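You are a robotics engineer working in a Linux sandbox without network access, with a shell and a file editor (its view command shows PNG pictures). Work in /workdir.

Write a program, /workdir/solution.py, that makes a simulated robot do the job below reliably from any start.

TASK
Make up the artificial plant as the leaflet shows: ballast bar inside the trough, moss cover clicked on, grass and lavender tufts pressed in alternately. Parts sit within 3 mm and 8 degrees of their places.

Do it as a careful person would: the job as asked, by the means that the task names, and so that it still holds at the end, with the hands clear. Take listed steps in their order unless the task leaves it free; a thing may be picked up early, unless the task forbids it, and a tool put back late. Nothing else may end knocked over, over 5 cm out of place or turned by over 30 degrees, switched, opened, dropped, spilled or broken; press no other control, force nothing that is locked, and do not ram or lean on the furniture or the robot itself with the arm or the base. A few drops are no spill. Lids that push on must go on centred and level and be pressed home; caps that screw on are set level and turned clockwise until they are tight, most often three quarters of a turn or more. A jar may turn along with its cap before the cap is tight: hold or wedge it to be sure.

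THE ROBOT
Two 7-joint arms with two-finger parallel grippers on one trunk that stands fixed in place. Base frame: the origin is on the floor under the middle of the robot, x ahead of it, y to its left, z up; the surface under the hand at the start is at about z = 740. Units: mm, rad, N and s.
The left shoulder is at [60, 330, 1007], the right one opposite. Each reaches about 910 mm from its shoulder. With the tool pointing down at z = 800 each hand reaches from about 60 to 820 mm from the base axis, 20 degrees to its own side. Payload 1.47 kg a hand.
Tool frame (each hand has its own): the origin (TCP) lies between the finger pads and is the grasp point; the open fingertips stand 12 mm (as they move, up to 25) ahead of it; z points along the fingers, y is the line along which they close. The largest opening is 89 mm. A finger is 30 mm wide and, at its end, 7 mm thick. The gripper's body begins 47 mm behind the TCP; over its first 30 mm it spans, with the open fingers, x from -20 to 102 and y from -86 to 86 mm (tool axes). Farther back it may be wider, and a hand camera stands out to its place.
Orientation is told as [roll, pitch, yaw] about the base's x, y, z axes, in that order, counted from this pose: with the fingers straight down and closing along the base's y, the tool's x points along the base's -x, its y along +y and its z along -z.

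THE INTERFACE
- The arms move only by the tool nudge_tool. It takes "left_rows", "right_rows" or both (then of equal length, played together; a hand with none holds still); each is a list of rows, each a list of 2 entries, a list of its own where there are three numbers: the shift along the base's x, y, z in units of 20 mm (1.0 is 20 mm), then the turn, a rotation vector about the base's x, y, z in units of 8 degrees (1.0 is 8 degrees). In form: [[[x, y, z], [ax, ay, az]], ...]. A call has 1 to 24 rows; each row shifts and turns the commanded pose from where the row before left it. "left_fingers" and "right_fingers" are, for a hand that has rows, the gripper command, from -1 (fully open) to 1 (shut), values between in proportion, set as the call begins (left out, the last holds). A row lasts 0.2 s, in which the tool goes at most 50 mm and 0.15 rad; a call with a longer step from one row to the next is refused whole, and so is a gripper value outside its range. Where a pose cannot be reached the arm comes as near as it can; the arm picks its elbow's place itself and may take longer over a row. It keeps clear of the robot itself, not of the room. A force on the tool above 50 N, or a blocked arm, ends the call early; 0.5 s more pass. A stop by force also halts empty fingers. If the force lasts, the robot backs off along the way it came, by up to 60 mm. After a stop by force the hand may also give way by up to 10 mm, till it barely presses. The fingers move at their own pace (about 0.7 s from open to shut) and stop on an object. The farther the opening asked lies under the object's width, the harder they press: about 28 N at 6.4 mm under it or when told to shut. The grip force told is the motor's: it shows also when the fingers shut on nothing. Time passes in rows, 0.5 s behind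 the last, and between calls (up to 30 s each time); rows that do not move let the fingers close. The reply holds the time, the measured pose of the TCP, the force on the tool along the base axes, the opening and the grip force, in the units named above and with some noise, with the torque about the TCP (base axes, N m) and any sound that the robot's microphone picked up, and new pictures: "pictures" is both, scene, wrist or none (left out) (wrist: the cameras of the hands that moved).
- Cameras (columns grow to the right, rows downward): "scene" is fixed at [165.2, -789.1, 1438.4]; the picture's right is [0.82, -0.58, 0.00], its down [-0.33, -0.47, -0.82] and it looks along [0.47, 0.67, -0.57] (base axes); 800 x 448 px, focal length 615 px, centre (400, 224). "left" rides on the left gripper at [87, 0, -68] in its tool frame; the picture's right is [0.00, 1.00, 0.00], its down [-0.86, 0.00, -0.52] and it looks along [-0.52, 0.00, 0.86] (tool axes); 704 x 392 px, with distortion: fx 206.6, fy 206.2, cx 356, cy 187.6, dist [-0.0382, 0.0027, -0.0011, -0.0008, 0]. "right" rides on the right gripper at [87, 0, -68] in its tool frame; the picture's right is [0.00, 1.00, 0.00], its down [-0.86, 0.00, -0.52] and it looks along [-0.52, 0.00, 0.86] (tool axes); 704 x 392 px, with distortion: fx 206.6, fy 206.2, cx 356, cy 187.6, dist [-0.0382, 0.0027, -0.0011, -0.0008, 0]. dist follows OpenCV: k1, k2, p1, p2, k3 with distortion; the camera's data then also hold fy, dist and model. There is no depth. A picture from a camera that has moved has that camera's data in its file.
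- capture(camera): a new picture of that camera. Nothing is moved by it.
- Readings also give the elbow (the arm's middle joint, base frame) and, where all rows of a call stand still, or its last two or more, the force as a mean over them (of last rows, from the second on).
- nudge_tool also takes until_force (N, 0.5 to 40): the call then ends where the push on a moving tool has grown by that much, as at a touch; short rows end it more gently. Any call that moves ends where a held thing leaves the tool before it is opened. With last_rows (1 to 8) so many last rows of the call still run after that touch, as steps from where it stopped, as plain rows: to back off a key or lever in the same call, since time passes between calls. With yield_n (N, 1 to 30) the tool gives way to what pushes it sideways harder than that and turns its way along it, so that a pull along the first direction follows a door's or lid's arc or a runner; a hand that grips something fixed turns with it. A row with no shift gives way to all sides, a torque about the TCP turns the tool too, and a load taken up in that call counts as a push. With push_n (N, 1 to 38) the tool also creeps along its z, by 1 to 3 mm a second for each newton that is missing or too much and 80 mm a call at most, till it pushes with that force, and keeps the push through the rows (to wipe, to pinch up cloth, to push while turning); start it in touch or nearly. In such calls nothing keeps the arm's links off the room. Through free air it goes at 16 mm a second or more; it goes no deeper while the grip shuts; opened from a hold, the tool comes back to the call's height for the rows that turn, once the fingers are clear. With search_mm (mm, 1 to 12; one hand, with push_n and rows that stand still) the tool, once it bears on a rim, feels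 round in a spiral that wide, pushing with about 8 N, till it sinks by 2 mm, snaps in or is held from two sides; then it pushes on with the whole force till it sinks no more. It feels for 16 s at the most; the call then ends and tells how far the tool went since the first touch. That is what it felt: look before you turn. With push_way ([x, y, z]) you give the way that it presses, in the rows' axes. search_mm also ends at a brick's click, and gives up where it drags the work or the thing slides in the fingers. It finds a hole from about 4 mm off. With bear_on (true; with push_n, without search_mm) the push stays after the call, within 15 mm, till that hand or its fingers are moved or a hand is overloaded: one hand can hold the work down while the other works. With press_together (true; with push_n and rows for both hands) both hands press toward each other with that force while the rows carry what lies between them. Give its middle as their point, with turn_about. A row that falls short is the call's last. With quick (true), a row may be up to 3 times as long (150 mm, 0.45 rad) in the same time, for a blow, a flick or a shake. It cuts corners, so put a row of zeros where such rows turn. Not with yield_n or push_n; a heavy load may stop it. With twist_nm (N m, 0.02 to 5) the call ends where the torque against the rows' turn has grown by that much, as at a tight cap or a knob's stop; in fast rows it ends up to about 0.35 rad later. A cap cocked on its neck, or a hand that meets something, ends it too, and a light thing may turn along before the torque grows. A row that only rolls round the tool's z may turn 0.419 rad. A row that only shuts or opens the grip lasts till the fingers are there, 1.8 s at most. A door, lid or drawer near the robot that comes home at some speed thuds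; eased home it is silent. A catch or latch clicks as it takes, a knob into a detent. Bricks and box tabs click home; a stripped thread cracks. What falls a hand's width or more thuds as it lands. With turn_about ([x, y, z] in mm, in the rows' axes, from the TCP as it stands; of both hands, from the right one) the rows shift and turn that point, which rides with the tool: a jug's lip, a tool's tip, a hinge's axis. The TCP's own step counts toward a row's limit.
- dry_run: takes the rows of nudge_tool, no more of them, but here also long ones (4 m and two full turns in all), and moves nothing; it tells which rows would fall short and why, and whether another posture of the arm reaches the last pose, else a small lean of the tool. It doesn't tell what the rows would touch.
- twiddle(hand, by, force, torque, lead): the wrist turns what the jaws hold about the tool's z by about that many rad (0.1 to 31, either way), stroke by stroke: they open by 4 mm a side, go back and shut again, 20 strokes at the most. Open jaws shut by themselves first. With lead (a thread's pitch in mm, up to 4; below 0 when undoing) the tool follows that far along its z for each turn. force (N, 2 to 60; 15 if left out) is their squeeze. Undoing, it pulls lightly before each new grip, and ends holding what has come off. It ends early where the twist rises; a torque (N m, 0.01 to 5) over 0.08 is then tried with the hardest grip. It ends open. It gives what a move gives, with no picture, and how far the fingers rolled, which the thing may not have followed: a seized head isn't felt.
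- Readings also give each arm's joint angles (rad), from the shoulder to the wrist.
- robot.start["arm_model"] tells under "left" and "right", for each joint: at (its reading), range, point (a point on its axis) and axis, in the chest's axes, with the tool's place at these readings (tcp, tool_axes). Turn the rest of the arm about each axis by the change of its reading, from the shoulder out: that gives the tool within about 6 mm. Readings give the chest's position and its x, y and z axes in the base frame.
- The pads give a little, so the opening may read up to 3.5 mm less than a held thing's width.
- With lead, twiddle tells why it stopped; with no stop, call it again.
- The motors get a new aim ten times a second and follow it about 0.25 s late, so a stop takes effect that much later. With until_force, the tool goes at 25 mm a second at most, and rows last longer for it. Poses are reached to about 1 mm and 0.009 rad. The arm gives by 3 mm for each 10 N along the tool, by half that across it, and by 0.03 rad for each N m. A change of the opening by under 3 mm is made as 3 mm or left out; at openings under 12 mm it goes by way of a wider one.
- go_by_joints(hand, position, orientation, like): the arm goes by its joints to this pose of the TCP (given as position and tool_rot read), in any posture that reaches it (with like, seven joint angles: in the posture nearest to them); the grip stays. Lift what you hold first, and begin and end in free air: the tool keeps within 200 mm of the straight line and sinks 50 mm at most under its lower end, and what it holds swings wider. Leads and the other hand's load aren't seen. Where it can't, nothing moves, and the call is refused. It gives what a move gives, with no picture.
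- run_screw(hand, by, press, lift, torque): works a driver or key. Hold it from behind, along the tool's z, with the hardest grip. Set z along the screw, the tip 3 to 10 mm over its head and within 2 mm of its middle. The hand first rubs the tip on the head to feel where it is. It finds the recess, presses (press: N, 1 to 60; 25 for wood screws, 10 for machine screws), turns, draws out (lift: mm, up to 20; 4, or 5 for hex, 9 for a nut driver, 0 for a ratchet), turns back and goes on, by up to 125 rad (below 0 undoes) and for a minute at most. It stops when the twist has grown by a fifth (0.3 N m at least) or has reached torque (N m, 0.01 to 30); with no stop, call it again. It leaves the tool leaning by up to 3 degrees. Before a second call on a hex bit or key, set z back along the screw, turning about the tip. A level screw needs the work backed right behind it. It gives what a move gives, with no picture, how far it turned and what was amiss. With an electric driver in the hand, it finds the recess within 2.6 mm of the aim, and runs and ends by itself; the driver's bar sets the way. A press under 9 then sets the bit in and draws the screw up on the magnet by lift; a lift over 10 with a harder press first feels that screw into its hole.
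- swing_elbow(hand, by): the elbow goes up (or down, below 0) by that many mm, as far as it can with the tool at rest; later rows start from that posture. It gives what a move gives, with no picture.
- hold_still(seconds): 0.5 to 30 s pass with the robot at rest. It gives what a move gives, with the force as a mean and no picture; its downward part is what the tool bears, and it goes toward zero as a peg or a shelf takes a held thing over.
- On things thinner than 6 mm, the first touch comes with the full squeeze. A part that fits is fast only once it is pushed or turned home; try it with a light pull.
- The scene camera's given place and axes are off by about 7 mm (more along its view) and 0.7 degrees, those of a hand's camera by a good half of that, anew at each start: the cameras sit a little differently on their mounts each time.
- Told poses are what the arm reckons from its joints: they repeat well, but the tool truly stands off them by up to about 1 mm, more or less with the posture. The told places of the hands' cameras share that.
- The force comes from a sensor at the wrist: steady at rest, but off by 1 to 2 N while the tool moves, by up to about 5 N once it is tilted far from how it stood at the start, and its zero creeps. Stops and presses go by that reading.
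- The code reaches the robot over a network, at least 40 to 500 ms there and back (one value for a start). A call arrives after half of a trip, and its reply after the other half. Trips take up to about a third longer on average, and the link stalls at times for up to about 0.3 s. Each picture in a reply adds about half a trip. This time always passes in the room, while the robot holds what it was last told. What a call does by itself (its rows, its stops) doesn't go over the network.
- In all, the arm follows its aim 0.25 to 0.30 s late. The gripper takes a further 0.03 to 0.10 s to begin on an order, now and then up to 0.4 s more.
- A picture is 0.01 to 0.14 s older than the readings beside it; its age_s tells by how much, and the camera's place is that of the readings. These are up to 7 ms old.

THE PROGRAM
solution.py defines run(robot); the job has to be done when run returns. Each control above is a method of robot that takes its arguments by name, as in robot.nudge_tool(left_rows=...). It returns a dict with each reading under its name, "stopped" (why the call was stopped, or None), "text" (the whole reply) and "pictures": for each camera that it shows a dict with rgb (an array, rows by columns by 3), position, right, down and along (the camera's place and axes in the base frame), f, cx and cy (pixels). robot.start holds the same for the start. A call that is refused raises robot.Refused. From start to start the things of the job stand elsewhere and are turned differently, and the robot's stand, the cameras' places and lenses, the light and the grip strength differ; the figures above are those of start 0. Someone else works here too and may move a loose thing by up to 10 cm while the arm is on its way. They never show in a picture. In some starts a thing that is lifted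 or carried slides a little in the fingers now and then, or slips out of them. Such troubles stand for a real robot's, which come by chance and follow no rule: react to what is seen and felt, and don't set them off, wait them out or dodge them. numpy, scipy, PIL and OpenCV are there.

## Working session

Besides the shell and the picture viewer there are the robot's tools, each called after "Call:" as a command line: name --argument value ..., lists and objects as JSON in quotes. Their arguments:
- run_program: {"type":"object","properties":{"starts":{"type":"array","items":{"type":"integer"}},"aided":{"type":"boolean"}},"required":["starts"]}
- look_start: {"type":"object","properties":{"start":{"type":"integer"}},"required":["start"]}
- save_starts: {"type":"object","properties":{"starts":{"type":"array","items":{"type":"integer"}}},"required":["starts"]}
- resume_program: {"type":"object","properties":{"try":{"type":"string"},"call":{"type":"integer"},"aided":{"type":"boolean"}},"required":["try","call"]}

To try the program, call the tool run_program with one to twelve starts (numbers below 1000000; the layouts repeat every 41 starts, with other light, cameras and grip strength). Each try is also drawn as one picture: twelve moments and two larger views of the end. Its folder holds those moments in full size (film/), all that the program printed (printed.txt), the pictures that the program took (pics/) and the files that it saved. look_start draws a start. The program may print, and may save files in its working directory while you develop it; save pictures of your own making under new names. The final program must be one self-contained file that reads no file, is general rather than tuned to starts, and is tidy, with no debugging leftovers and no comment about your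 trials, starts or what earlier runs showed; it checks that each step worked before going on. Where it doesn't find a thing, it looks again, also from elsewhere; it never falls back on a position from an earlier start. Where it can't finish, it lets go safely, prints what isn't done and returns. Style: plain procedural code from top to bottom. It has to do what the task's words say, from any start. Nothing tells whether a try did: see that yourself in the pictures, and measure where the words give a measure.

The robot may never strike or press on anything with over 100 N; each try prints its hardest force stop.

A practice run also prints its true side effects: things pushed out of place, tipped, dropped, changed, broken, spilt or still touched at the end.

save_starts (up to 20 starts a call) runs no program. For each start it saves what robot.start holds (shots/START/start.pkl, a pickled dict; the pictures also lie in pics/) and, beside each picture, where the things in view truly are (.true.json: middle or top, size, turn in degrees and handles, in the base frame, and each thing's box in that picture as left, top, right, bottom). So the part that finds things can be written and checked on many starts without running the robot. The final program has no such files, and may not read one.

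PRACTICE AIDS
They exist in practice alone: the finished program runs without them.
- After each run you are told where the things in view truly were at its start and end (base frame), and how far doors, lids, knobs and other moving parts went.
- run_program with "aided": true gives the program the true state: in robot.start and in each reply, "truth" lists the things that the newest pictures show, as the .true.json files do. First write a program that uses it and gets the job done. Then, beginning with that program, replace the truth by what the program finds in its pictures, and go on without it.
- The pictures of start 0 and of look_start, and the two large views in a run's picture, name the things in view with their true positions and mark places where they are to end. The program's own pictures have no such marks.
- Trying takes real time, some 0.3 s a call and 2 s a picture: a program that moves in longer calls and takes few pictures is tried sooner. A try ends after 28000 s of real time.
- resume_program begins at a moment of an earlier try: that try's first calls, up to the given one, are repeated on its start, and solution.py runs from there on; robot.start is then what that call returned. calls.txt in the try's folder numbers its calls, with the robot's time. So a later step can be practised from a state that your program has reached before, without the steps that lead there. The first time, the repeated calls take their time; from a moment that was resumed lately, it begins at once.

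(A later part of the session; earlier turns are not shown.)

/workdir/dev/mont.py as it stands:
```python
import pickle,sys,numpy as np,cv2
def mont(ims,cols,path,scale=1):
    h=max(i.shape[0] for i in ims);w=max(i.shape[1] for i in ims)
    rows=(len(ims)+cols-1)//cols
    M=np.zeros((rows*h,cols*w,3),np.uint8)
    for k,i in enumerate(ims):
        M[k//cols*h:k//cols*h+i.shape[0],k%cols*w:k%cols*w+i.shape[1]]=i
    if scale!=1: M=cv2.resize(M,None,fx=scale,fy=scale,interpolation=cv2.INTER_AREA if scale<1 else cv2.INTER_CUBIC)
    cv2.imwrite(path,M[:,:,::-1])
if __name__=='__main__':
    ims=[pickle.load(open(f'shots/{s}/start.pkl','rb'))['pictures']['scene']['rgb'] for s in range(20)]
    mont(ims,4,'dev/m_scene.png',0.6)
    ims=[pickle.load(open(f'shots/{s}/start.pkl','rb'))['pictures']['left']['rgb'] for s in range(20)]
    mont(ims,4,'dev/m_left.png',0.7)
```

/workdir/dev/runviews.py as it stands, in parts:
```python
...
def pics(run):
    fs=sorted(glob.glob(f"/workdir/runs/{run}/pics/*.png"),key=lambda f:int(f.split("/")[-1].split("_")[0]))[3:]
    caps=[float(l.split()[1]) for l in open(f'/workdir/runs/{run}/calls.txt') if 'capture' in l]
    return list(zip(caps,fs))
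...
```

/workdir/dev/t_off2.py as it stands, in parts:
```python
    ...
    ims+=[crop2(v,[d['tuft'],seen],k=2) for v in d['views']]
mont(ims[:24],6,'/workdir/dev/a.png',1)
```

Call:
run_program --starts '[110,111,112,113,114,115,116,117]' --aided true

```text
start 110: the program ran to its end; ended at 1725 s after 1012 calls; force stops 2, the hardest at 58 N; side effects: none; picture: runs/026_start110/film.png
truly, at the start (base frame, mm): plant trough middle [471.0, -156.0, 765.0], turned -171.0 degrees; ballast bar middle [760.0, -435.0, 754.0], turned 154.0 degrees; moss cover middle [563.0, -284.0, 748.0], turned 5.0 degrees; grass tuft middle [764.0, 74.0, 753.0], turned -49.0 degrees; lavender tuft middle [552.0, 419.0, 753.0], turned 69.0 degrees; grass tuft middle [567.0, 9.0, 753.0], turned -155.0 degrees; lavender tuft middle [651.0, 12.0, 753.0], turned -161.0 degrees; grass tuft middle [748.0, 211.0, 753.0], turned -26.0 degrees; lavender tuft middle [428.0, 194.0, 753.0], turned -126.0 degrees; grass tuft middle [666.0, 271.0, 759.0], turned 132.0 degrees; tuft rack middle [600.0, 195.0, 748.0], turned -90.0 degrees
truly, at the end (base frame, mm): plant trough middle [488.0, -155.0, 765.0], turned -114.0 degrees; moss cover middle [488.0, -155.0, 791.0], turned 66.0 degrees; grass tuft middle [536.0, -48.0, 832.0], turned -45.0 degrees; lavender tuft middle [456.0, -226.0, 832.0], turned -39.0 degrees; grass tuft middle [441.0, -262.0, 832.0], turned -135.0 degrees; lavender tuft middle [488.0, -155.0, 832.0], turned -48.0 degrees; grass tuft middle [472.0, -191.0, 832.0], turned -127.0 degrees; lavender tuft middle [520.0, -84.0, 832.0], turned -9.0 degrees; grass tuft middle [504.0, -119.0, 832.0], turned 110.0 degrees; tuft rack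 middle [600.0, 195.0, 748.0], turned -90.0 degrees
truly, parts that move: light switch rocker turns from -7 (shut) to 7 (open) degrees: 7 at the start, 7 to 7 on the way, 7 at the end
Setback: STRESS bar.
Setback: STRESS grass.
Setback: STRESS grass.
Setback: STRESS grass.
Setback: STRESS grass.
Setback: STRESS grass.
Setback: STRESS grass.
Setback: the grass does not snap in.
The plant is made up.

start 111: the program ran to its end; ended at 1913 s after 1113 calls; force stops 0; side effects: none; picture: runs/026_start111/film.png
truly, at the start (base frame, mm): plant trough middle [430.0, -46.0, 765.0], turned 133.0 degrees; ballast bar middle [685.0, -351.0, 754.0], turned -20.0 degrees; moss cover middle [680.0, -133.0, 748.0], turned 102.0 degrees; grass tuft middle [678.0, 115.0, 753.0], turned 85.0 degrees; lavender tuft middle [626.0, 68.0, 753.0], turned -87.0 degrees; grass tuft middle [484.0, 259.0, 759.0], turned -68.0 degrees; lavender tuft middle [534.0, 482.0, 753.0], turned 65.0 degrees; grass tuft middle [384.0, 149.0, 753.0], turned -113.0 degrees; lavender tuft middle [469.0, 361.0, 757.0], turned -121.0 degrees; grass tuft middle [684.0, 280.0, 753.0], turned -147.0 degrees; tuft rack middle [550.0, 245.0, 748.0], turned -90.0 degrees; leaflet middle [863.0, -17.0, 873.0], turned -89.0 degrees
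truly, at the end (base frame, mm): plant trough middle [541.0, -280.0, 765.0], turned 150.0 degrees; moss cover middle [541.0, -280.0, 791.0], turned 150.0 degrees; grass tuft middle [507.0, -260.0, 832.0], turned -7.0 degrees; lavender tuft middle [608.0, -319.0, 832.0], turned -140.0 degrees; grass tuft middle [440.0, -220.0, 832.0], turned -8.0 degrees; lavender tuft middle [541.0, -280.0, 832.0], turned 74.0 degrees; grass tuft middle [574.0, -299.0, 832.0], turned 46.0 degrees; lavender tuft middle [473.0, -240.0, 832.0], turned -135.0 degrees; grass tuft middle [642.0, -339.0, 832.0], turned -84.0 degrees; tuft rack middle [549.0, 242.0, 748.0], turned -89.0 degrees
Setback: the grass slipped out of the right hand.
Setback: STRESS grass.
Setback: STRESS grass.
Setback: STRESS grass.
Setback: STRESS grass.
Setback: STRESS grass.
Setback: STRESS grass.
Setback: the tuft does not find its socket.
Setback: the tuft does not sit well in the right hand.
The plant is made up.

start 112: the program ran to its end; ended at 1850 s after 1017 calls; force stops 0; side effects: none; picture: runs/026_start112/film.png
truly, at the start (base frame, mm): plant trough middle [565.0, -40.0, 765.0], turned -91.0 degrees; ballast bar middle [513.0, -388.0, 754.0], turned 136.0 degrees; moss cover middle [590.0, -253.0, 748.0], turned -1.0 degrees; grass tuft middle [669.0, 422.0, 753.0], turned -60.0 degrees; lavender tuft middle [665.0, 152.0, 753.0], turned 63.0 degrees; grass tuft middle [409.0, 14.0, 753.0], turned -105.0 degrees; lavender tuft middle [430.0, 385.0, 753.0], turned 166.0 degrees; grass tuft middle [450.0, -92.0, 753.0], turned -130.0 degrees; lavender tuft middle [309.0, 159.0, 753.0], turned 158.0 degrees; grass tuft middle [687.0, 285.0, 753.0], turned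 -109.0 degrees; tuft rack middle [550.0, 245.0, 748.0], turned -90.0 degrees
truly, at the end (base frame, mm): plant trough middle [583.0, -321.0, 765.0], turned -90.0 degrees; moss cover middle [583.0, -321.0, 791.0], turned 90.0 degrees; grass tuft middle [583.0, -438.0, 832.0], turned 163.0 degrees; lavender tuft middle [583.0, -399.0, 832.0], turned 41.0 degrees; grass tuft middle [583.0, -204.0, 832.0], turned -117.0 degrees; lavender tuft middle [583.0, -243.0, 832.0], turned -13.0 degrees; grass tuft middle [583.0, -360.0, 832.0], turned -136.0 degrees; lavender tuft middle [583.0, -321.0, 832.0], turned 40.0 degrees; grass tuft middle [583.0, -282.0, 832.0], turned 15.0 degrees; tuft rack middle [550.0, 245.0, 748.0], turned -90.0 degrees
truly, parts that move: light switch rocker turns from -7 (shut) to 7 (open) degrees: 7 at the start, 7 to 7 on the way, 7 at the end
Setback: STRESS bar.
Setback: STRESS cover.
Setback: STRESS planter.
Setback: STRESS grass.
Setback: STRESS lavender.
Setback: STRESS lavender.
Setback: STRESS lavender.
Setback: STRESS lavender.
Setback: STRESS lavender.
The plant is made up.

start 113: the program ran to its end; ended at 3115 s after 1938 calls; force stops 0; side effects: none; picture: runs/026_start113/film.png
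truly, at the start (base frame, mm): plant trough middle [475.0, -129.0, 765.0], turned -142.0 degrees; ballast bar middle [502.0, -454.0, 754.0], turned 60.0 degrees; moss cover middle [643.0, -302.0, 748.0], turned -4.0 degrees; grass tuft middle [681.0, 169.0, 753.0], turned -58.0 degrees; lavender tuft middle [633.0, 280.0, 753.0], turned -135.0 degrees; grass tuft middle [335.0, 115.0, 753.0], turned 37.0 degrees; lavender tuft middle [689.0, 13.0, 753.0], turned -103.0 degrees; grass tuft middle [654.0, 81.0, 753.0], turned -93.0 degrees; lavender tuft middle [523.0, 48.0, 753.0], turned 71.0 degrees; grass tuft middle [707.0, 326.0, 753.0], turned 72.0 degrees
truly, at the end (base frame, mm): plant trough middle [541.0, -289.0, 765.0], turned -119.0 degrees; moss cover middle [541.0, -289.0, 791.0], turned 61.0 degrees; grass tuft middle [560.0, -255.0, 832.0], turned -81.0 degrees; lavender tuft middle [541.0, -289.0, 832.0], turned 47.0 degrees; grass tuft middle [599.0, -187.0, 832.0], turned 47.0 degrees; lavender tuft middle [503.0, -357.0, 832.0], turned 48.0 degrees; grass tuft middle [522.0, -323.0, 832.0], turned 16.0 degrees; lavender tuft middle [579.0, -221.0, 832.0], turned -3.0 degrees; grass tuft middle [484.0, -391.0, 832.0], turned 70.0 degrees; tuft rack middle [550.0, 195.0, 748.0], turned -90.0 degrees
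Setback: the bar has shifted in the fingers.
Setback: the cover slipped out of the right hand.
Setback: STRESS cover.
Setback: STRESS grass.
Setback: STRESS grass.
Setback: STRESS grass.
Setback: STRESS grass.
Setback: STRESS grass.
Setback: the grass slipped out of the left hand.
Setback: STRESS grass.
Setback: the grass slipped out of the left hand.
Setback: the grass slipped out of the right hand.
Setback: the planter is not where it was.
Setback: the lavender slipped out of the right hand.
Setback: the tuft does not sit well in the right hand.
Setback: the planter is not where it was.
Setback: the lavender slipped out of the right hand.
Setback: the planter is not where it was.
Setback: the planter is not where it was.
Setback: the lavender slipped out of the right hand.
Setback: the lavender slipped out of the left hand.
Setback: neither hand can get at the grass tuft.
Setback: something is in the way of the fingers at the grass.
Setback: neither hand can get at the grass tuft.
Setback: neither hand can get at the grass tuft.
Setback: no lavender tuft is to be seen.
The plant is made up.

start 114: the program ran to its end; ended at 508 s after 295 calls; force stops 0; side effects: none; picture: runs/026_start114/film.png
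truly, at the start (base frame, mm): plant trough middle [610.0, -80.0, 765.0], turned -90.0 degrees; ballast bar middle [666.0, -388.0, 754.0], turned -132.0 degrees; moss cover middle [723.0, -138.0, 748.0], turned 75.0 degrees; grass tuft middle [436.0, 24.0, 753.0], turned 137.0 degrees; lavender tuft middle [478.0, -69.0, 753.0], turned 54.0 degrees; grass tuft middle [734.0, 259.0, 753.0], turned -137.0 degrees; lavender tuft middle [498.0, 173.0, 753.0], turned -87.0 degrees; grass tuft middle [538.0, 7.0, 753.0], turned 160.0 degrees; lavender tuft middle [750.0, 74.0, 753.0], turned -58.0 degrees; grass tuft middle [469.0, 305.0, 753.0], turned 89.0 degrees; tuft rack middle [600.0, 195.0, 748.0], turned -90.0 degrees
truly, at the end (base frame, mm): plant trough middle [661.0, -302.0, 765.0], turned -90.0 degrees; ballast bar middle [659.0, -302.0, 758.0], turned -90.0 degrees; moss cover middle [661.0, -302.0, 791.0], turned 90.0 degrees; grass tuft middle [436.0, 24.0, 753.0], turned 137.0 degrees; lavender tuft middle [478.0, -69.0, 753.0], turned 54.0 degrees; grass tuft middle [734.0, 259.0, 753.0], turned -137.0 degrees; lavender tuft middle [498.0, 173.0, 753.0], turned -87.0 degrees; grass tuft middle [538.0, 7.0, 753.0], turned 160.0 degrees; lavender tuft middle [750.0, 74.0, 753.0], turned -58.0 degrees; grass tuft middle [469.0, 305.0, 753.0], turned 89.0 degrees; tuft rack middle [600.0, 195.0, 748.0], turned -90.0 degrees
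Setback: the planter is not where it was.
Setback: the planter is not where it was.
Setback: the planter is not where it was.
Setback: the planter is not where it was.
Setback: the planter is not where it was.
Setback: the planter is not where it was.
Setback: the planter is not where it was.
Not done: the tufts.

start 115: the program ran to its end; ended at 1332 s after 804 calls; force stops 0; side effects: none; picture: runs/026_start115/film.png
truly, at the start (base frame, mm): plant trough middle [460.0, 5.0, 765.0], turned -16.0 degrees; ballast bar middle [720.0, -323.0, 754.0], turned 21.0 degrees; moss cover middle [565.0, -150.0, 748.0], turned 13.0 degrees; grass tuft middle [430.0, 519.0, 753.0], turned -4.0 degrees; lavender tuft middle [737.0, 178.0, 753.0], turned -134.0 degrees; grass tuft middle [626.0, 531.0, 753.0], turned -13.0 degrees; lavender tuft middle [745.0, 297.0, 753.0], turned 30.0 degrees; grass tuft middle [539.0, 292.0, 760.0], turned -151.0 degrees; lavender tuft middle [455.0, 193.0, 753.0], turned -41.0 degrees; grass tuft middle [607.0, 164.0, 753.0], turned -67.0 degrees; tuft rack middle [600.0, 345.0, 748.0], turned -90.0 degrees
truly, at the end (base frame, mm): plant trough middle [543.0, -279.0, 765.0], turned -30.0 degrees; moss cover middle [543.0, -279.0, 791.0], turned 150.0 degrees; grass tuft middle [577.0, -299.0, 832.0], turned -137.0 degrees; lavender tuft middle [475.0, -241.0, 832.0], turned -104.0 degrees; grass tuft middle [441.0, -221.0, 832.0], turned -127.0 degrees; lavender tuft middle [611.0, -318.0, 832.0], turned -107.0 degrees; grass tuft middle [509.0, -260.0, 832.0], turned -123.0 degrees; lavender tuft middle [543.0, -279.0, 832.0], turned -99.0 degrees; grass tuft middle [644.0, -337.0, 832.0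], turned -137.0 degrees; tuft rack middle [600.0, 345.0, 748.0], turned -90.0 degrees
truly, parts that move: light switch rocker turns from -7 (shut) to 7 (open) degrees: 7 at the start, 7 to 7 on the way, 7 at the end
Setback: STRESS bar.
Setback: STRESS grass.
Setback: STRESS grass.
Setback: STRESS grass.
The plant is made up.

start 116: the program ran to its end; ended at 739 s after 400 calls; force stops 0; side effects: none; picture: runs/026_start116/film.png
truly, at the start (base frame, mm): plant trough middle [686.0, -24.0, 765.0], turned 98.0 degrees; ballast bar middle [651.0, -405.0, 754.0], turned 23.0 degrees; moss cover middle [511.0, -263.0, 748.0], turned -179.0 degrees; grass tuft middle [681.0, 355.0, 753.0], turned 10.0 degrees; lavender tuft middle [375.0, 215.0, 757.0], turned -129.0 degrees; grass tuft middle [409.0, 289.0, 761.0], turned 171.0 degrees; lavender tuft middle [452.0, 18.0, 753.0], turned 77.0 degrees; grass tuft middle [420.0, -179.0, 753.0], turned 138.0 degrees; lavender tuft middle [548.0, -121.0, 753.0], turned 72.0 degrees; grass tuft middle [498.0, -61.0, 753.0], turned -92.0 degrees; tuft rack middle [457.0, 173.0, 748.0], turned -82.0 degrees
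truly, at the end (base frame, mm): plant trough middle [580.0, -362.0, 765.0], turned 150.0 degrees; ballast bar middle [580.0, -361.0, 758.0], turned -30.0 degrees; moss cover middle [520.0, -466.0, 748.0], turned 148.0 degrees; grass tuft middle [681.0, 355.0, 753.0], turned 10.0 degrees; lavender tuft middle [375.0, 215.0, 757.0], turned -129.0 degrees; grass tuft middle [409.0, 289.0, 761.0], turned 171.0 degrees; lavender tuft middle [452.0, 18.0, 753.0], turned 77.0 degrees; grass tuft middle [420.0, -179.0, 753.0], turned 138.0 degrees; lavender tuft middle [548.0, -121.0, 753.0], turned 72.0 degrees; grass tuft middle [498.0, -61.0, 753.0], turned -92.0 degrees; tuft rack middle [457.0, 173.0, 748.0], turned -82.0 degrees
truly, parts that move: light switch rocker turns from -7 (shut) to 7 (open) degrees: 7 at the start, 7 to 7 on the way, 7 at the end
Setback: the bar has shifted in the fingers.
Setback: STRESS bar.
Setback: STRESS cover.
Setback: the cover is not where it was.
Setback: the cover is not where it was.
Setback: the cover is not where it was.
Setback: the cover is not where it was.
Setback: the cover is nowhere to be seen.
Setback: the cover is not where it was.
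Not done: the cover and the tufts.

start 117: the program ran to its end; ended at 1836 s after 1051 calls; force stops 0; side effects: none; picture: runs/026_start117/film.png
truly, at the start (base frame, mm): plant trough middle [551.0, -94.0, 765.0], turned 3.0 degrees; ballast bar middle [581.0, -367.0, 754.0], turned -31.0 degrees; moss cover middle [558.0, -200.0, 748.0], turned 0.0 degrees; grass tuft middle [699.0, 106.0, 753.0], turned -178.0 degrees; lavender tuft middle [330.0, 276.0, 753.0], turned 46.0 degrees; grass tuft middle [708.0, 269.0, 753.0], turned 124.0 degrees; lavender tuft middle [437.0, 224.0, 753.0], turned 4.0 degrees; grass tuft middle [568.0, -6.0, 753.0], turned 177.0 degrees; lavender tuft middle [601.0, 63.0, 753.0], turned 172.0 degrees; grass tuft middle [440.0, 70.0, 753.0], turned 59.0 degrees; tuft rack middle [550.0, 295.0, 748.0], turned -90.0 degrees
truly, at the end (base frame, mm): plant trough middle [542.0, -279.0, 765.0], turned -29.0 degrees; moss cover middle [542.0, -279.0, 791.0], turned -29.0 degrees; grass tuft middle [440.0, -221.0, 832.0], turned -134.0 degrees; lavender tuft middle [610.0, -317.0, 832.0], turned -48.0 degrees; grass tuft middle [576.0, -298.0, 832.0], turned 88.0 degrees; lavender tuft middle [474.0, -241.0, 832.0], turned -44.0 degrees; grass tuft middle [508.0, -260.0, 832.0], turned -76.0 degrees; lavender tuft middle [542.0, -279.0, 832.0], turned -104.0 degrees; grass tuft middle [644.0, -337.0, 832.0], turned 134.0 degrees
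Setback: STRESS bar.
Setback: STRESS grass.
Setback: STRESS grass.
Setback: STRESS grass.
Setback: the grass slipped out of the left hand.
Setback: the grass slipped out of the right hand.
Setback: STRESS grass.
Setback: STRESS grass.
Setback: STRESS grass.
Setback: there is no room for the hands to meet.
Setback: the lavender slipped out of the left hand.
The plant is made up.
```

```bash
cd /workdir; sed -n '28,56p' runs/026_start114/notes.txt | cut -c1-200; echo; sed -n '38,200p' runs/026_start116/notes.txt | cut -c1-170 | head -70
```

```text
112 grasp right cover 58.10 [ 0.53  0.41 -0.25]
118 in hand [ 0.47 -0.03  0.58] 0.14 1.00 [2, 3, 4, 5] 0.02
118 trough aside [-1.37 -0.77  0.  ] 1.62 1.00
124 feel [0. 0. 0.] [-0.    0.65  2.9 ]
127   pushed [ 0.2  -0.06  7.  ]
129 press 27 ['heard: snap'] [610.4 -77.7 810.8] [-8.9, -4.7, 26.3]
135 STEP clear_round_planter () 0
135 planter True True 106.44
140 box <planter [610.2 -78.3 799.5] h89.8> 0.90
140 measure right <planter [610.1 -78.1 799.5] h89.7> 0.90 0.19 [0, 1, 2, 3, 4, 5, 6] 0.06
152 grasp right planter 58.10 [-0.72 -0.13 -0.15]
160 put down right <planter [ 660.  -300.   799.5] h90.0> 0.10
165 STEP calibrate ('left', 'planter') 0
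176 box <planter [ 665.7 -236.5  799.5] h89.8> 0.59
176 measure left <planter [ 664.3 -229.7  799.5] h90.0> 0.59 70.44 [0, 1, 2, 3, 4] 1.21
179 box <planter [ 664.2 -304.8  799.5] h89.9> 1.00
179 measure left <planter [ 663.  -307.7  799.5] h90.0> 1.00 78.02 [3, 4, 5, 6] 0.88
182 box <planter [ 665.6 -233.9  799.5] h89.7> 0.58
182 measure left <planter [ 664.1 -229.5  799.5] h90.0> 0.58 78.17 [0, 1, 2, 3, 4] 1.16
182 Setback: the planter is not where it was
224 box <planter [ 660.  -300.5  799.5] h90.1> 0.98
224 box <rack [601.4 197.  757. ] h89.8> 1.00
224 survey <leaflet [888.6 -84.  871.7] h90.0> <planter [ 659.4 -300.4  799.5] h90.0> <rack [601.4 197.  757. ] h89.8> <l [478.5 -67.2 752. ] h-37 s9 q0.62> <l [498.9 176.7 752.1] h-167 s9 q0.60> <g [
224 STEP calibrate ('left', 'planter') 1
233 box <planter [ 665.7 -238.2  799.5] h89.8> 0.61
233 measure left <planter [ 664.3 -229.9  799.5] h90.0> 0.61 70.70 [0, 1, 2, 3, 4] 1.18
236 box <planter [ 664.4 -304.5  799.5] h89.8> 1.00
236 measure left <planter [ 663.2 -307.6  799.5] h89.9> 1.00 77.73 [3, 4, 5, 6] 0.90
239 box <planter [ 665.8 -233.8  799.5] h89.8> 0.60

120 Setback: the bar has shifted in the fingers
131 STRESS drop right bar [ 580.2 -360.6  844.4]
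135 Setback: STRESS bar
172 box <bar [ 561.1 -352.9  768. ] h159.5> 0.62
172 box askew 0 <bar [ 560.4 -347.   783.9] h158.6> [ 0.01 -0.02  1.  ] 0.94
172 box <bar [ 838.7 -742.7  768. ] h0.2> 0.31
172 box askew 0 <bar [ 838.1 -707.7  791.8] h-0.7> [0.01 0.   1.  ] 0.35
172 box <bar [774.9 641.8 768. ] h90.5> 0.39
172 box askew 0 <bar [772. 640. 768.] h90.0> [-0. -0.  1.] 0.39
172 box askew 20 <bar [ 561.2 -346.   787.7] h158.5> [ 0.07 -0.05  1.  ] 0.92
172 box askew 20 <bar [774.  618.2 766. ] h72.8> [0.01 0.68 0.74] 0.76
172 box askew 20 <bar [ 817.2 -685.6  806.9] h0.0> [0.   0.01 1.  ] 0.36
172 box askew 45 <bar [ 561.6 -342.6  791.6] h156.4> [ 0.07 -0.08  0.99] 0.95
172 box askew 45 <bar [768.7 620.6 783.5] h79.1> [-0.    0.54  0.84] 0.53
172 box askew 45 <bar [ 805.3 -645.7  834.2] h0.9> [-0.01 -0.01  1.  ] 0.35
172 box <cover [ 512.2 -262.1  757. ] h0.7> 0.68
172 box askew 0 <cover [ 512.1 -258.2  774.9] h0.8> [-0.   -0.11  0.99] 0.91
172 box askew 20 <cover [ 512.  -258.3  774.8] h0.8> [-0.   -0.1   0.99] 0.91
172 box askew 45 <cover [ 512.  -258.3  774.7] h0.8> [-0.  -0.1  1. ] 0.90
172 box <trough [688.1 -29.6 790. ] h98.2> 0.81
172 box <rack [456.4 173.7 757. ] h97.8> 0.90
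172 survey <leaflet [ 832.6 -124.   871.7] h90.0> <bar [ 561.6 -342.6  791.6] h156.4> <cover [ 512.1 -258.2  774.9] h0.8> <trough [688.1 -29.6 790. ] h98.2> <rack [456.4 
172 STEP put_bar_in () 2
185 box <cover [ 511.4 -261.6  757. ] h0.9> 1.00
185 measure right <cover [ 511.1 -261.7  757. ] h0.8> 1.00 3.82 [2, 3, 4, 5, 6, 0, 1, 2, 3, 4, 5, 6] 0.13
197 grasp right cover 58.10 [ 0.26  0.43 -0.05]
208 put down right <cover [ 500. -480.  757.] h-30.0> 0.00
220 box <bar [ 559.2 -351.3  768. ] h159.7> 1.00
220 measure right <bar [ 559.2 -351.3  768. ] h159.7> 1.00 14.70 None None
232 grasp right bar 29.90 [-0.36  0.15 -0.33]
239 put down right <bar [ 580. -360.  768.] h150.0> 0.10
251 box <trough [686.9 -22.2 790. ] h98.2> 0.99
251 measure right <trough [686.9 -22.2 790. ] h98.2> 0.99 7.41 None None
257 box <bar [ 580.6 -359.3  768. ] h150.4> 1.00
257 measure right <bar [ 580.6 -359.3  768. ] h150.4> 1.00 1.50 None None
270 grasp right bar 29.90 [ 0.48 -0.1  -0.43]
276 in hand [ 2.33  0.05 -1.38] 0.10 0.95 None None
276 trough aside [ 0.85 -0.51  0.  ] 1.01 1.00
284 bar lowered 0.60 [0.0, 0.5, -2.3]
296 box <trough [687.1 -22.3 790. ] h98.2> 1.00
296 measure right <trough [687.1 -22.3 790. ] h98.2> 1.00 0.28 None None
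299 bar seated [ 0.52 -0.09  0.  ] [0.  0.  0.1] 1.00
299 STEP click_cover_on () 0
302 box <trough [687.2 -21.9 790. ] h98.2> 0.99
302 measure right <trough [687.2 -21.9 790. ] h98.2> 0.99 0.40 None None
308 box <cover [ 500.2 -478.6  757. ] h-29.7> 1.00
308 measure right <cover [ 500.  -478.6  757. ] h-29.8> 1.00 1.98 [0, 1, 2, 3, 4, 5, 6] 0.06
317 box <trough [687.4 -21.9 790. ] h98.2> 0.98
317 measure right <trough [687.4 -21.9 790. ] h98.2> 0.98 0.25 None None
331 grasp right trough 58.10 [-1.09 -0.18 -0.55]
342 put down right <trough [ 580. -360.  790.] h150.0> 0.30
355 box <trough [ 580.8 -360.6  790. ] h150.1> 1.00
355 measure right <trough [ 580.8 -360.6  790. ] h150.1> 1.00 1.13 None None
360 box <cover [ 500.3 -478.6  757. ] h-29.7> 1.00
360 measure right <cover [ 500.  -478.5  757. ] h-29.8> 1.00 0.11 [0, 1, 2, 3, 4, 5, 6] 0.05
372 grasp right cover 58.10 [ 0.13  0.48 -0.65]
376 in hand [-0.54  0.91 -0.07] 0.21 1.00 [2, 3, 4, 5] 0.18
376 trough aside [ 0.73 -0.94  0.  ] 2.20 1.00
378 STRESS drop right cover [ 554.3 -407.6  853.7]
382 Setback: STRESS cover
416 box <cover [ 535.2 -462.1  757. ] h147.7> 0.44
416 box askew 0 <cover [ 516.8 -476.7  708.1] h147.7> [-0.07 -0.11  0.99] 0.43
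416 box askew 20 <cover [ 516.8 -476.7  708.2] h147.7> [-0.07 -0.12  0.99] 0.43
416 box askew 45 <cover [ 517.8 -442.9  793.6] h153.5> [-0.4   0.28  0.87] 0.37
416 box <trough [ 581.5 -359.9  790. ] h149.9> 0.89
416 box <rack [456.2 171.9 757. ] h97.8> 0.87
439 box <cover [ 530.1 -468.3  757. ] h152.6> 0.31
439 box askew 0 <cover [ 525.7 -468.4  761.8] h142.7> [-0.22 -0.48  0.85] 0.69
439 box askew 20 <cover [ 526.3 -468.4  762.6] h143.1> [-0.23 -0.48  0.85] 0.68
439 box askew 45 <cover [ 531.8 -464.3  774.1] h147.4> [-0.29 -0.47  0.83] 0.65
```

```bash
cd /workdir && cat > dev/pics.py <<'E'
import sys,glob,cv2,numpy as np
sys.path.insert(0,'dev')
from mont import mont
# usage: pics.py run cols scale t0 t1 [t0 t1 ...]
d=sys.argv[1]; fs=sorted(glob.glob(f"runs/{d}/pics/*.png"),key=lambda f:int(f.split("/")[-1].split("_")[0]))
caps=[l for l in open(f'runs/{d}/calls.txt') if 'capture' in l]
fs=fs[len(fs)-len(caps):]
T=list(map(float,sys.argv[4:])); ims=[]
for l,f in zip(caps,fs):
    t=float(l.split()[1])
    if any(a<=t<=b for a,b in zip(T[::2],T[1::2])):
        im=cv2.imread(f)[:,:,::-1].copy(); cv2.putText(im,f'{l.strip()} {f.split("/")[-1]}',(5,20),0,0.6,(255,255,0),2); ims.append(im)
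mont(ims,int(sys.argv[2]),'dev/a.png',float(sys.argv[3]))
E
python3 dev/pics.py 026_start114 2 1 170 180; cp dev/a.png dev/b.png; python3 dev/pics.py 026_start116 2 1 405 416 470 500; sed -n '108,135p' runs/026_start116/notes.txt | cut -c1-170
```

```text
439 box <trough [ 581.3 -361.1  790. ] h149.7> 0.71
439 box <rack [456.2 172.8 757. ] h97.8> 0.89
439 survey <leaflet [ 832.6 -120.   871.7] h90.0> <cover [ 531.8 -464.3  774.1] h147.4> <trough [ 581.3 -361.1  790. ] h149.7> <rack [456.2 172.8 757. ] h97.8> <g [680.6 
439 STEP click_cover_on () 1
449 box <cover [ 508. -467.  757.] h147.7> 0.42
449 box askew 0 <cover [ 523.2 -458.   730.2] h147.7> [0.14 0.22 0.97] 0.68
449 box askew 20 <cover [ 523.1 -457.9  730.2] h147.7> [0.14 0.21 0.97] 0.69
449 box askew 45 <cover [ 496.2 -462.4  795.2] h147.8> [-0.06 -0.09  0.99] 0.43
449 Setback: the cover is not where it was
489 box <cover [ 532.2 -468.6  757. ] h152.5> 0.46
489 box askew 0 <cover [ 525.7 -464.4  765.1] h142.1> [-0.21 -0.43  0.88] 0.62
489 box askew 20 <cover [ 527.2 -453.3  774. ] h142.4> [-0.16 -0.38  0.91] 0.55
489 box askew 45 <cover [ 516.3 -438.5  784.2] h144.9> [-0.2  -0.39  0.9 ] 0.51
489 box <trough [ 585.4 -736.7  790. ] h-165.5> 0.09
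489 box <trough [ 576.1 -373.9  790. ] h152.0> 0.68
489 box <rack [456.4 173.9 757. ] h97.8> 0.89
489 survey <leaflet [ 832.6 -120.   871.7] h90.0> <cover [ 532.2 -468.6  757. ] h152.5> <trough [ 576.1 -373.9  790. ] h152.0> <rack [456.4 173.9 757. ] h97.8> <l [451.1 
489 STEP click_cover_on () 2
497 box <trough [ 580.6 -360.6  790. ] h150.1> 1.00
497 measure right <trough [ 580.6 -360.6  790. ] h150.1> 1.00 18.61 None None
502 box <cover [ 534.3 -466.5  757. ] h146.1> 0.31
502 box askew 0 <cover [ 534.1 -466.5  730.4] h146.3> [ 0.19 -0.09  0.98] 0.68
502 box askew 20 <cover [ 516.7 -469.1  730.1] h147.8> [-0.39 -0.61  0.7 ] 0.74
502 box askew 45 <cover [ 460.7 -430.7  656.6] h147.8> [-0.03 -0.02  1.  ] 0.81
502 Setback: the cover is not where it was
535 box <cover [ 534.9 -462.1  757. ] h147.7> 0.46
535 box askew 0 <cover [ 516.7 -476.8  709.3] h147.7> [-0.09 -0.15  0.98] 0.46
535 box askew 20 <cover [ 525.5 -474.   744.2] h147.4> [-0.37 -0.61  0.7 ] 0.66
```

View /workdir/dev/b.png

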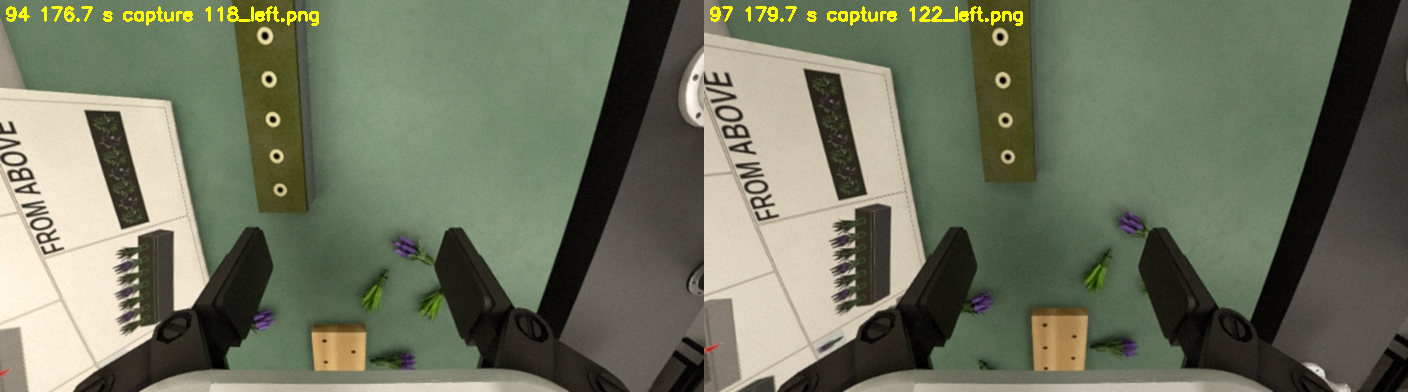

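View /workdir/dev/a.png

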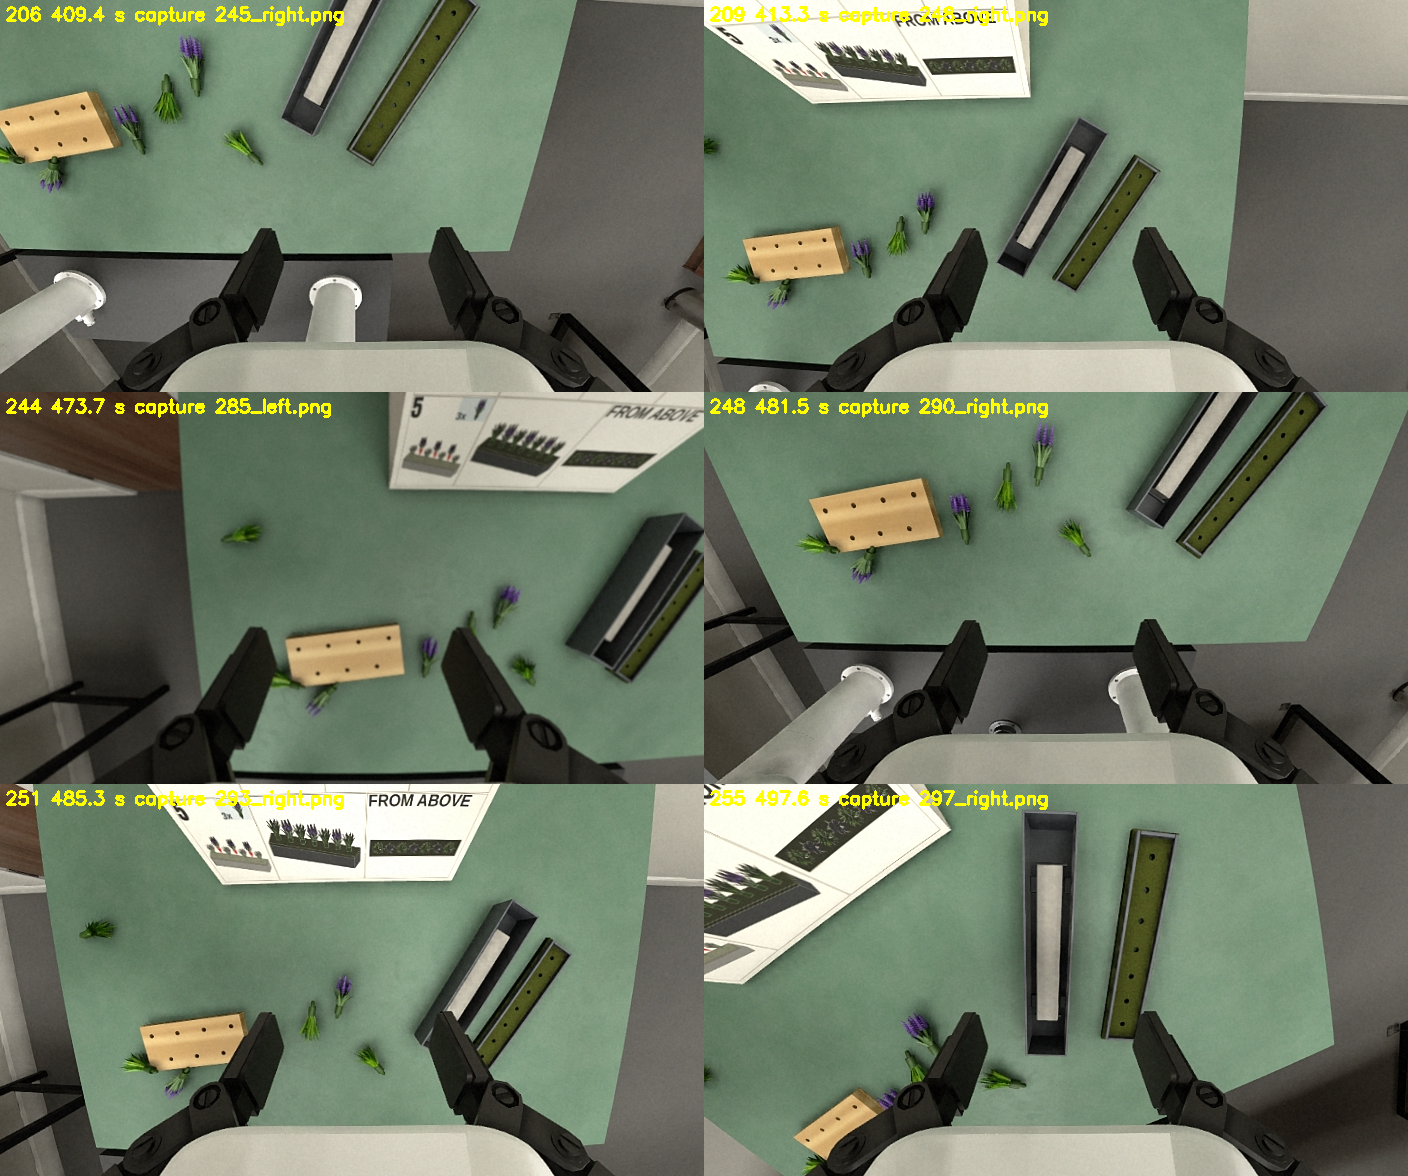

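```bash
cd /workdir && grep -v " box \|peg fit\|alike" runs/026_start110/notes.txt | sed -n '1,400p' | awk '/STEP clear_round/{p=1} p' | cut -c1-150 | sed -n '1,12p'; grep -n -B22 -A6 "does not snap" runs/026_start110/notes.txt | cut -c1-200; grep -n "stopped" runs/026_start110/notes.txt | cut -c1-200
```

```text
171 STEP clear_round_planter () 0
171 planter False False 127.31
175 measure right <planter [ 471.5 -160.   799.5] h9.1> 1.00 1.89 [0, 1, 2, 3, 4, 5, 6] 0.22
186 grasp right planter 58.00 [0.43 0.79 0.05]
193 put down right <planter [ 540.  -260.   799.5] h30.0> 0.60
197 STEP calibrate ('left', 'planter') 0
206 measure left <planter [ 542.9 -259.5  799.5] h29.2> 0.86 4.08 [2, 3, 4, 5, 6] 1.15
220 calibrate left [ 0.79 -0.58  5.1  -0.    0.   -0.01] 13 0.17 <planter [ 541.7 -259.4  799.5] h29.7>
220 STEP survey () 0
238 survey <leaflet [888.6 -84.  871.7] h90.0> <planter [ 541.8 -261.8  799.5] h30.1> <rack [599.8 195.  757. ] h90.0> <l [550.5 420.6 752.4] h-19 s9 
238 STEP plant (0,) 0
238 chosen <g [571.    5.8 752. ] h124 s9 q0.49> left True 1.59 34
146-972 peg fit [array([ 0.1, -0.4,  0.4, -0. ]), array([-0.1,  0.2, -0.3, -0.1]), array([-0.3,  0.1, -0. ,  0.1])] [0.53 3.44]
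147-972 inspect [ 2.11 -0.13 62.47] [ 0.62  0.5  17.5 ] 3 None
148-981 socket 2 [ 0.43 -0.03  0.  ] [1, 2, 3] 0.13
149-981 alike 0.94
150-990 feel [ 1.26  0.07 -0.04] [ 1.94 -0.88 -1.07]
151-992   pushed [ 2.68 -0.61  7.01]
152-994 press 17 ['heard: snap'] [ 509.8 -279.4  853.9] [-4.8, -2.4, 17.6]
153-999 STEP plant (4,) 0
154-999 chosen <g [467.3  -9.2 785.7] h-73 s-74 q0.93> left True 11.25 34
155-1013 examine <g [461.9 -16.9 753.4] h-152 s11 q1.36>
156-1027 grasp left grass 14.00 [ 0.09 -1.3   0.46]
157-1040 offered [474.8  39.1 844.9] -9.99 14.00 <g [474.7   0.7 850.2] h-90 s41 q0.54> None
158-1052 offered [475.3  39.2 875.2] 14.00 16.56 <g [475.2   8.1 893.1] h-90 s62 q0.57> None
159-1064 received 69.00 32.00 [0.2, 0.2, -0.1]
160-1090 peg fit [array([ 0.8,  0.8,  0.5, -0. ]), array([-0.1,  0.1, -0. ,  0.2]), array([ 0.6,  0.8,  1. , -0.5]), array([-1. , -0.8, -0.2,  0.2])] [ 0.04 -0.53]
161-1090 inspect [ 0.18  0.8  62.5 ] [-0.65  1.05 17.51] 3 None
162-1098 socket 4 [ 0.33 -0.1   0.  ] [3, 4, 5] 0.10
163-1098 alike 0.97
164-1108 feel [ 1.78 -0.18 -0.03] [1.94 0.13 9.95]
165-1110 press 17 [] [ 581.9 -239.4  850.3] [-3.6, -0.9, 17.1]
166-1112 press 24 [] [ 582.5 -239.4  850.4] [-6.8, -1.6, 25.1]
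167-1115 press 32 [] [ 583.6 -239.9  850.1] [-7.1, -2.8, 30.5]
168:1115 Setback: the grass does not snap in
169-1126 put down right <g [ 489.6 -120.   782.8] h180 s70 q0.84> 56.93
170-1152 box <planter [ 485.9 -157.6  799.5] h66.3> 0.93
171-1152 box <rack [599.9 194.7 757. ] h90.0> 1.00
172-1152 survey <leaflet [892.6 -84.  871.7] h90.0> <planter [ 486.1 -156.2  799.5] h66.1> <rack [599.9 194.7 757. ] h90.0> <l [428.2 194.8 751.9] h141 s11 q0.64> <l [551.2 418.5 751.7] h-18 s9 q0.58>
173-1152 STEP plant (4,) 1
174-1152 chosen <g [285.8 -84.1 751.6] h-16 s9 q0.36> left True 1.69 34
```

```bash
cd /workdir && grep -B42 -A16 "does not find its socket" runs/026_start111/notes.txt | grep -v " box " | cut -c1-220; echo; grep -B6 -A3 "no room" runs/026_start117/notes.txt | cut -c1-220
```

```text
1025 chosen <g [476.8 282.8 751.7] h-120 s9 q0.34> right False 13.03 52
1033 examine <l [466.2 361.4 756.7] h153 s-4 q0.58> <g [474.2 279.3 753.1] h-124 s11 q1.27>
1047 grasp right grass 32.10 [ 0.06 -0.43 -0.7 ]
1048 STRESS drop right grass [458.1 261.6 786. ]
1051 Setback: STRESS grass
1081 survey <leaflet [832.6 -20.  871.7] h90.0> <planter [ 538.8 -281.8  799.5] h149.9> <rack [548.9 246.8 757. ] h89.9> <l [625.7  66.9 751.5] h-171 s8 q0.62> <l [534.1 483.4 752.1] h-9 s9 q0.55> <l [469.9 362.  758.8] 
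1081 STEP plant (6,) 1
1081 chosen <g [478.8 285.7 751.8] h-117 s9 q0.41> right False 15.64 52
1092 examine <g [478.9 286.8 752.6] h-118 s11 q1.30> <l [467.3 361.3 751.9] h155 s9 q0.60>
1106 grasp right grass 32.70 [-0.49  0.13 -0.18]
1114 put down right <g [380.4 240.7 753. ] h-120 s11 q1.30> -0.84
1119 chosen <g [380.4 240.7 753.3] h-120 s11 q1.00> left True 14.76 34
1130 examine <g [379.6 238.1 753.7] h-123 s11 q1.42>
1143 grasp left grass 14.00 [-0.12 -0.69  0.01]
1157 offered [475.2  38.8 844.5] -9.86 -6.96 <g [474.6   8.1 853. ] h-89 s62 q0.51> None
1169 received 70.00 32.40 [0.4, 1.1, 2.2]
1193 peg fit [array([ 0.6,  0.5,  0.9, -0. ]), array([-0.1, -0. , -0. , -0.4]), array([0.9, 0.9, 1.3, 0.2]), array([-0.4, -0.7, -0.5,  0.2])] [0.36 0.  ]
1193 inspect [-0.83  0.9  66.04] [-0.03  1.2  21.05] 3 None
1201 socket 6 [-0.05 -1.17  0.  ] [5, 6] 0.07
1201 alike 0.96
1208 feel [-0.52 -0.5  -0.01] [-0.77 -0.67  9.72]
1210 press 17 ['heard: snap'] [ 439.4 -219.6  854.2] [-6.5, -2.5, 18.4]
1215 STEP plant (1,) 0
1215 chosen <l [534.1 483.4 752.1] h-9 s9 q0.55> left True 1.51 34
1227 examine <l [534.  484.5 752.9] h-11 s11 q1.75> <l [466.9 359.8 751.9] h143 s9 q0.60>
1240 grasp left lavender 14.00 [-0.34  0.33  0.76]
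1257 offered [474.2  39.  844.2] -9.97 -8.47 <l [473.5   9.3 860.5] h-91 s63 q0.47> None
1268 received 67.00 31.60 [2.3, 0.7, 2.0]
1293 peg fit [array([-5. ,  0.7, -0.4, -0.4]), array([-0. , -0.1, -0. ,  0.1]), array([-0.3, -0. , -0. ,  0.4])] [-5.1  -0.19]
1293 inspect [ 3.95 12.87 76.19] [ 0.7   6.12 31.82] 2 None
1301 socket 1 [-0.51  0.13  0.  ] [1, 3] 0.08
1301 alike 0.95
1332 peg fit [array([-0.2,  0.1,  0.1,  0.2]), array([ 0.3, -0.1, -0. , -0.1]), array([-0.1, -0.2,  0.2,  0.4])] [-5.63 -0.07]
1332 inspect [ -6.73  28.53 102.35] [-4.42 24.65 57.58] 2 None
1341 socket 1 [0.18 0.05 0.  ] [1, 3] 0.07
1341 alike 0.97
1372 peg fit [array([-0.1, -0.5,  0.4,  0.1]), array([-0.3, -0. ,  0.1, -0.1])] [-13.05  -0.52]
1372 inspect [-14.13  27.44 116.29] [-13.87  27.27  71.29] 2 None
1381 socket 1 [-0.04  0.19  0.  ] [1, 3] 0.04
1381 alike 0.98
1391 Setback: the tuft does not find its socket
1418 put down right <l [496.6 -89.6 777.7] h150 s55 q0.38> -69.51
1443 survey <leaflet [836.5 -17.2 871.7] h93.0> <planter [ 539.3 -281.   799.5] h149.6> <rack [548.4 245.2 757. ] h90.1> <l [626.3  68.1 752.1] h-173 s10 q0.67> <l [465.5 -73.6 752.1] h136 s10 q0.52> <l [465.4 364.7 755.
1443 STEP plant (1,) 1
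1443 chosen <l [626.3  68.1 752.1] h-173 s10 q0.67> left True 1.34 34
1451 examine <l [625.7  69.7 752.8] h-173 s11 q1.76>
1464 grasp left lavender 14.00 [ 1.58 -0.2   0.92]
1479 offered [475.8  39.9 845.9] -9.90 -10.29 <l [475.2  11.9 859.8] h-92 s65 q0.42> None
1491 received 67.00 32.10 [2.6, 0.6, 1.7]
1515 peg fit [array([ 0.5,  0.4,  0.6, -0.1]), array([-0.1, -0.1,  0.1, -0.2]), array([ 0.8,  0.7,  0.6, -0.1]), array([-0.5, -0.7, -0.4,  0.5])] [0.32 0.02]
1515 inspect [ 1.63 -0.12 67.32] [ 0.9   0.55 22.33] 3 None
1524 socket 1 [-0.52 -0.22  0.  ] [1] 0.00
1524 alike 0.98
1534 feel [-0.53 -0.52  0.  ] [-0.56 -1.19 10.02]
1536 press 17 ['heard: snap'] [ 609.2 -319.2  855.1] [-3.9, -1.7, 17.2]

1375 press 17 ['heard: snap'] [ 647.6 -339.   851.7] [-7.0, -0.6, 17.4]
1380 STEP plant (1,) 0
1380 chosen <l [438.4 225.3 752.3] h-88 s10 q0.56> left True 1.37 34
1390 examine <l [326.1 280.7 752.2] h-48 s9 q0.71> <l [436.5 223.1 753. ] h-88 s11 q1.47>
1403 grasp left lavender 14.40 [-0.04 -0.    0.56]
1418 offered [475.3  39.9 845.2] -10.19 121.85 <l [476.4   5.2 808.8] h-88 s-67 q0.35> None
1420 Setback: there is no room for the hands to meet
1439 stopped stopped in row 10 (left hand): the held thing left the tool; the commanded  0.00 [498.2  53.1 795.6]
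1439 Setback: the lavender slipped out of the left hand
1468 box <planter [ 542.7 -279.5  799.5] h-27.7> 0.80
```

```bash
cd /workdir && python3 dev/pics.py 026_start111 2 1 1280 1294 1503 1516
```

```text
(no output)
```

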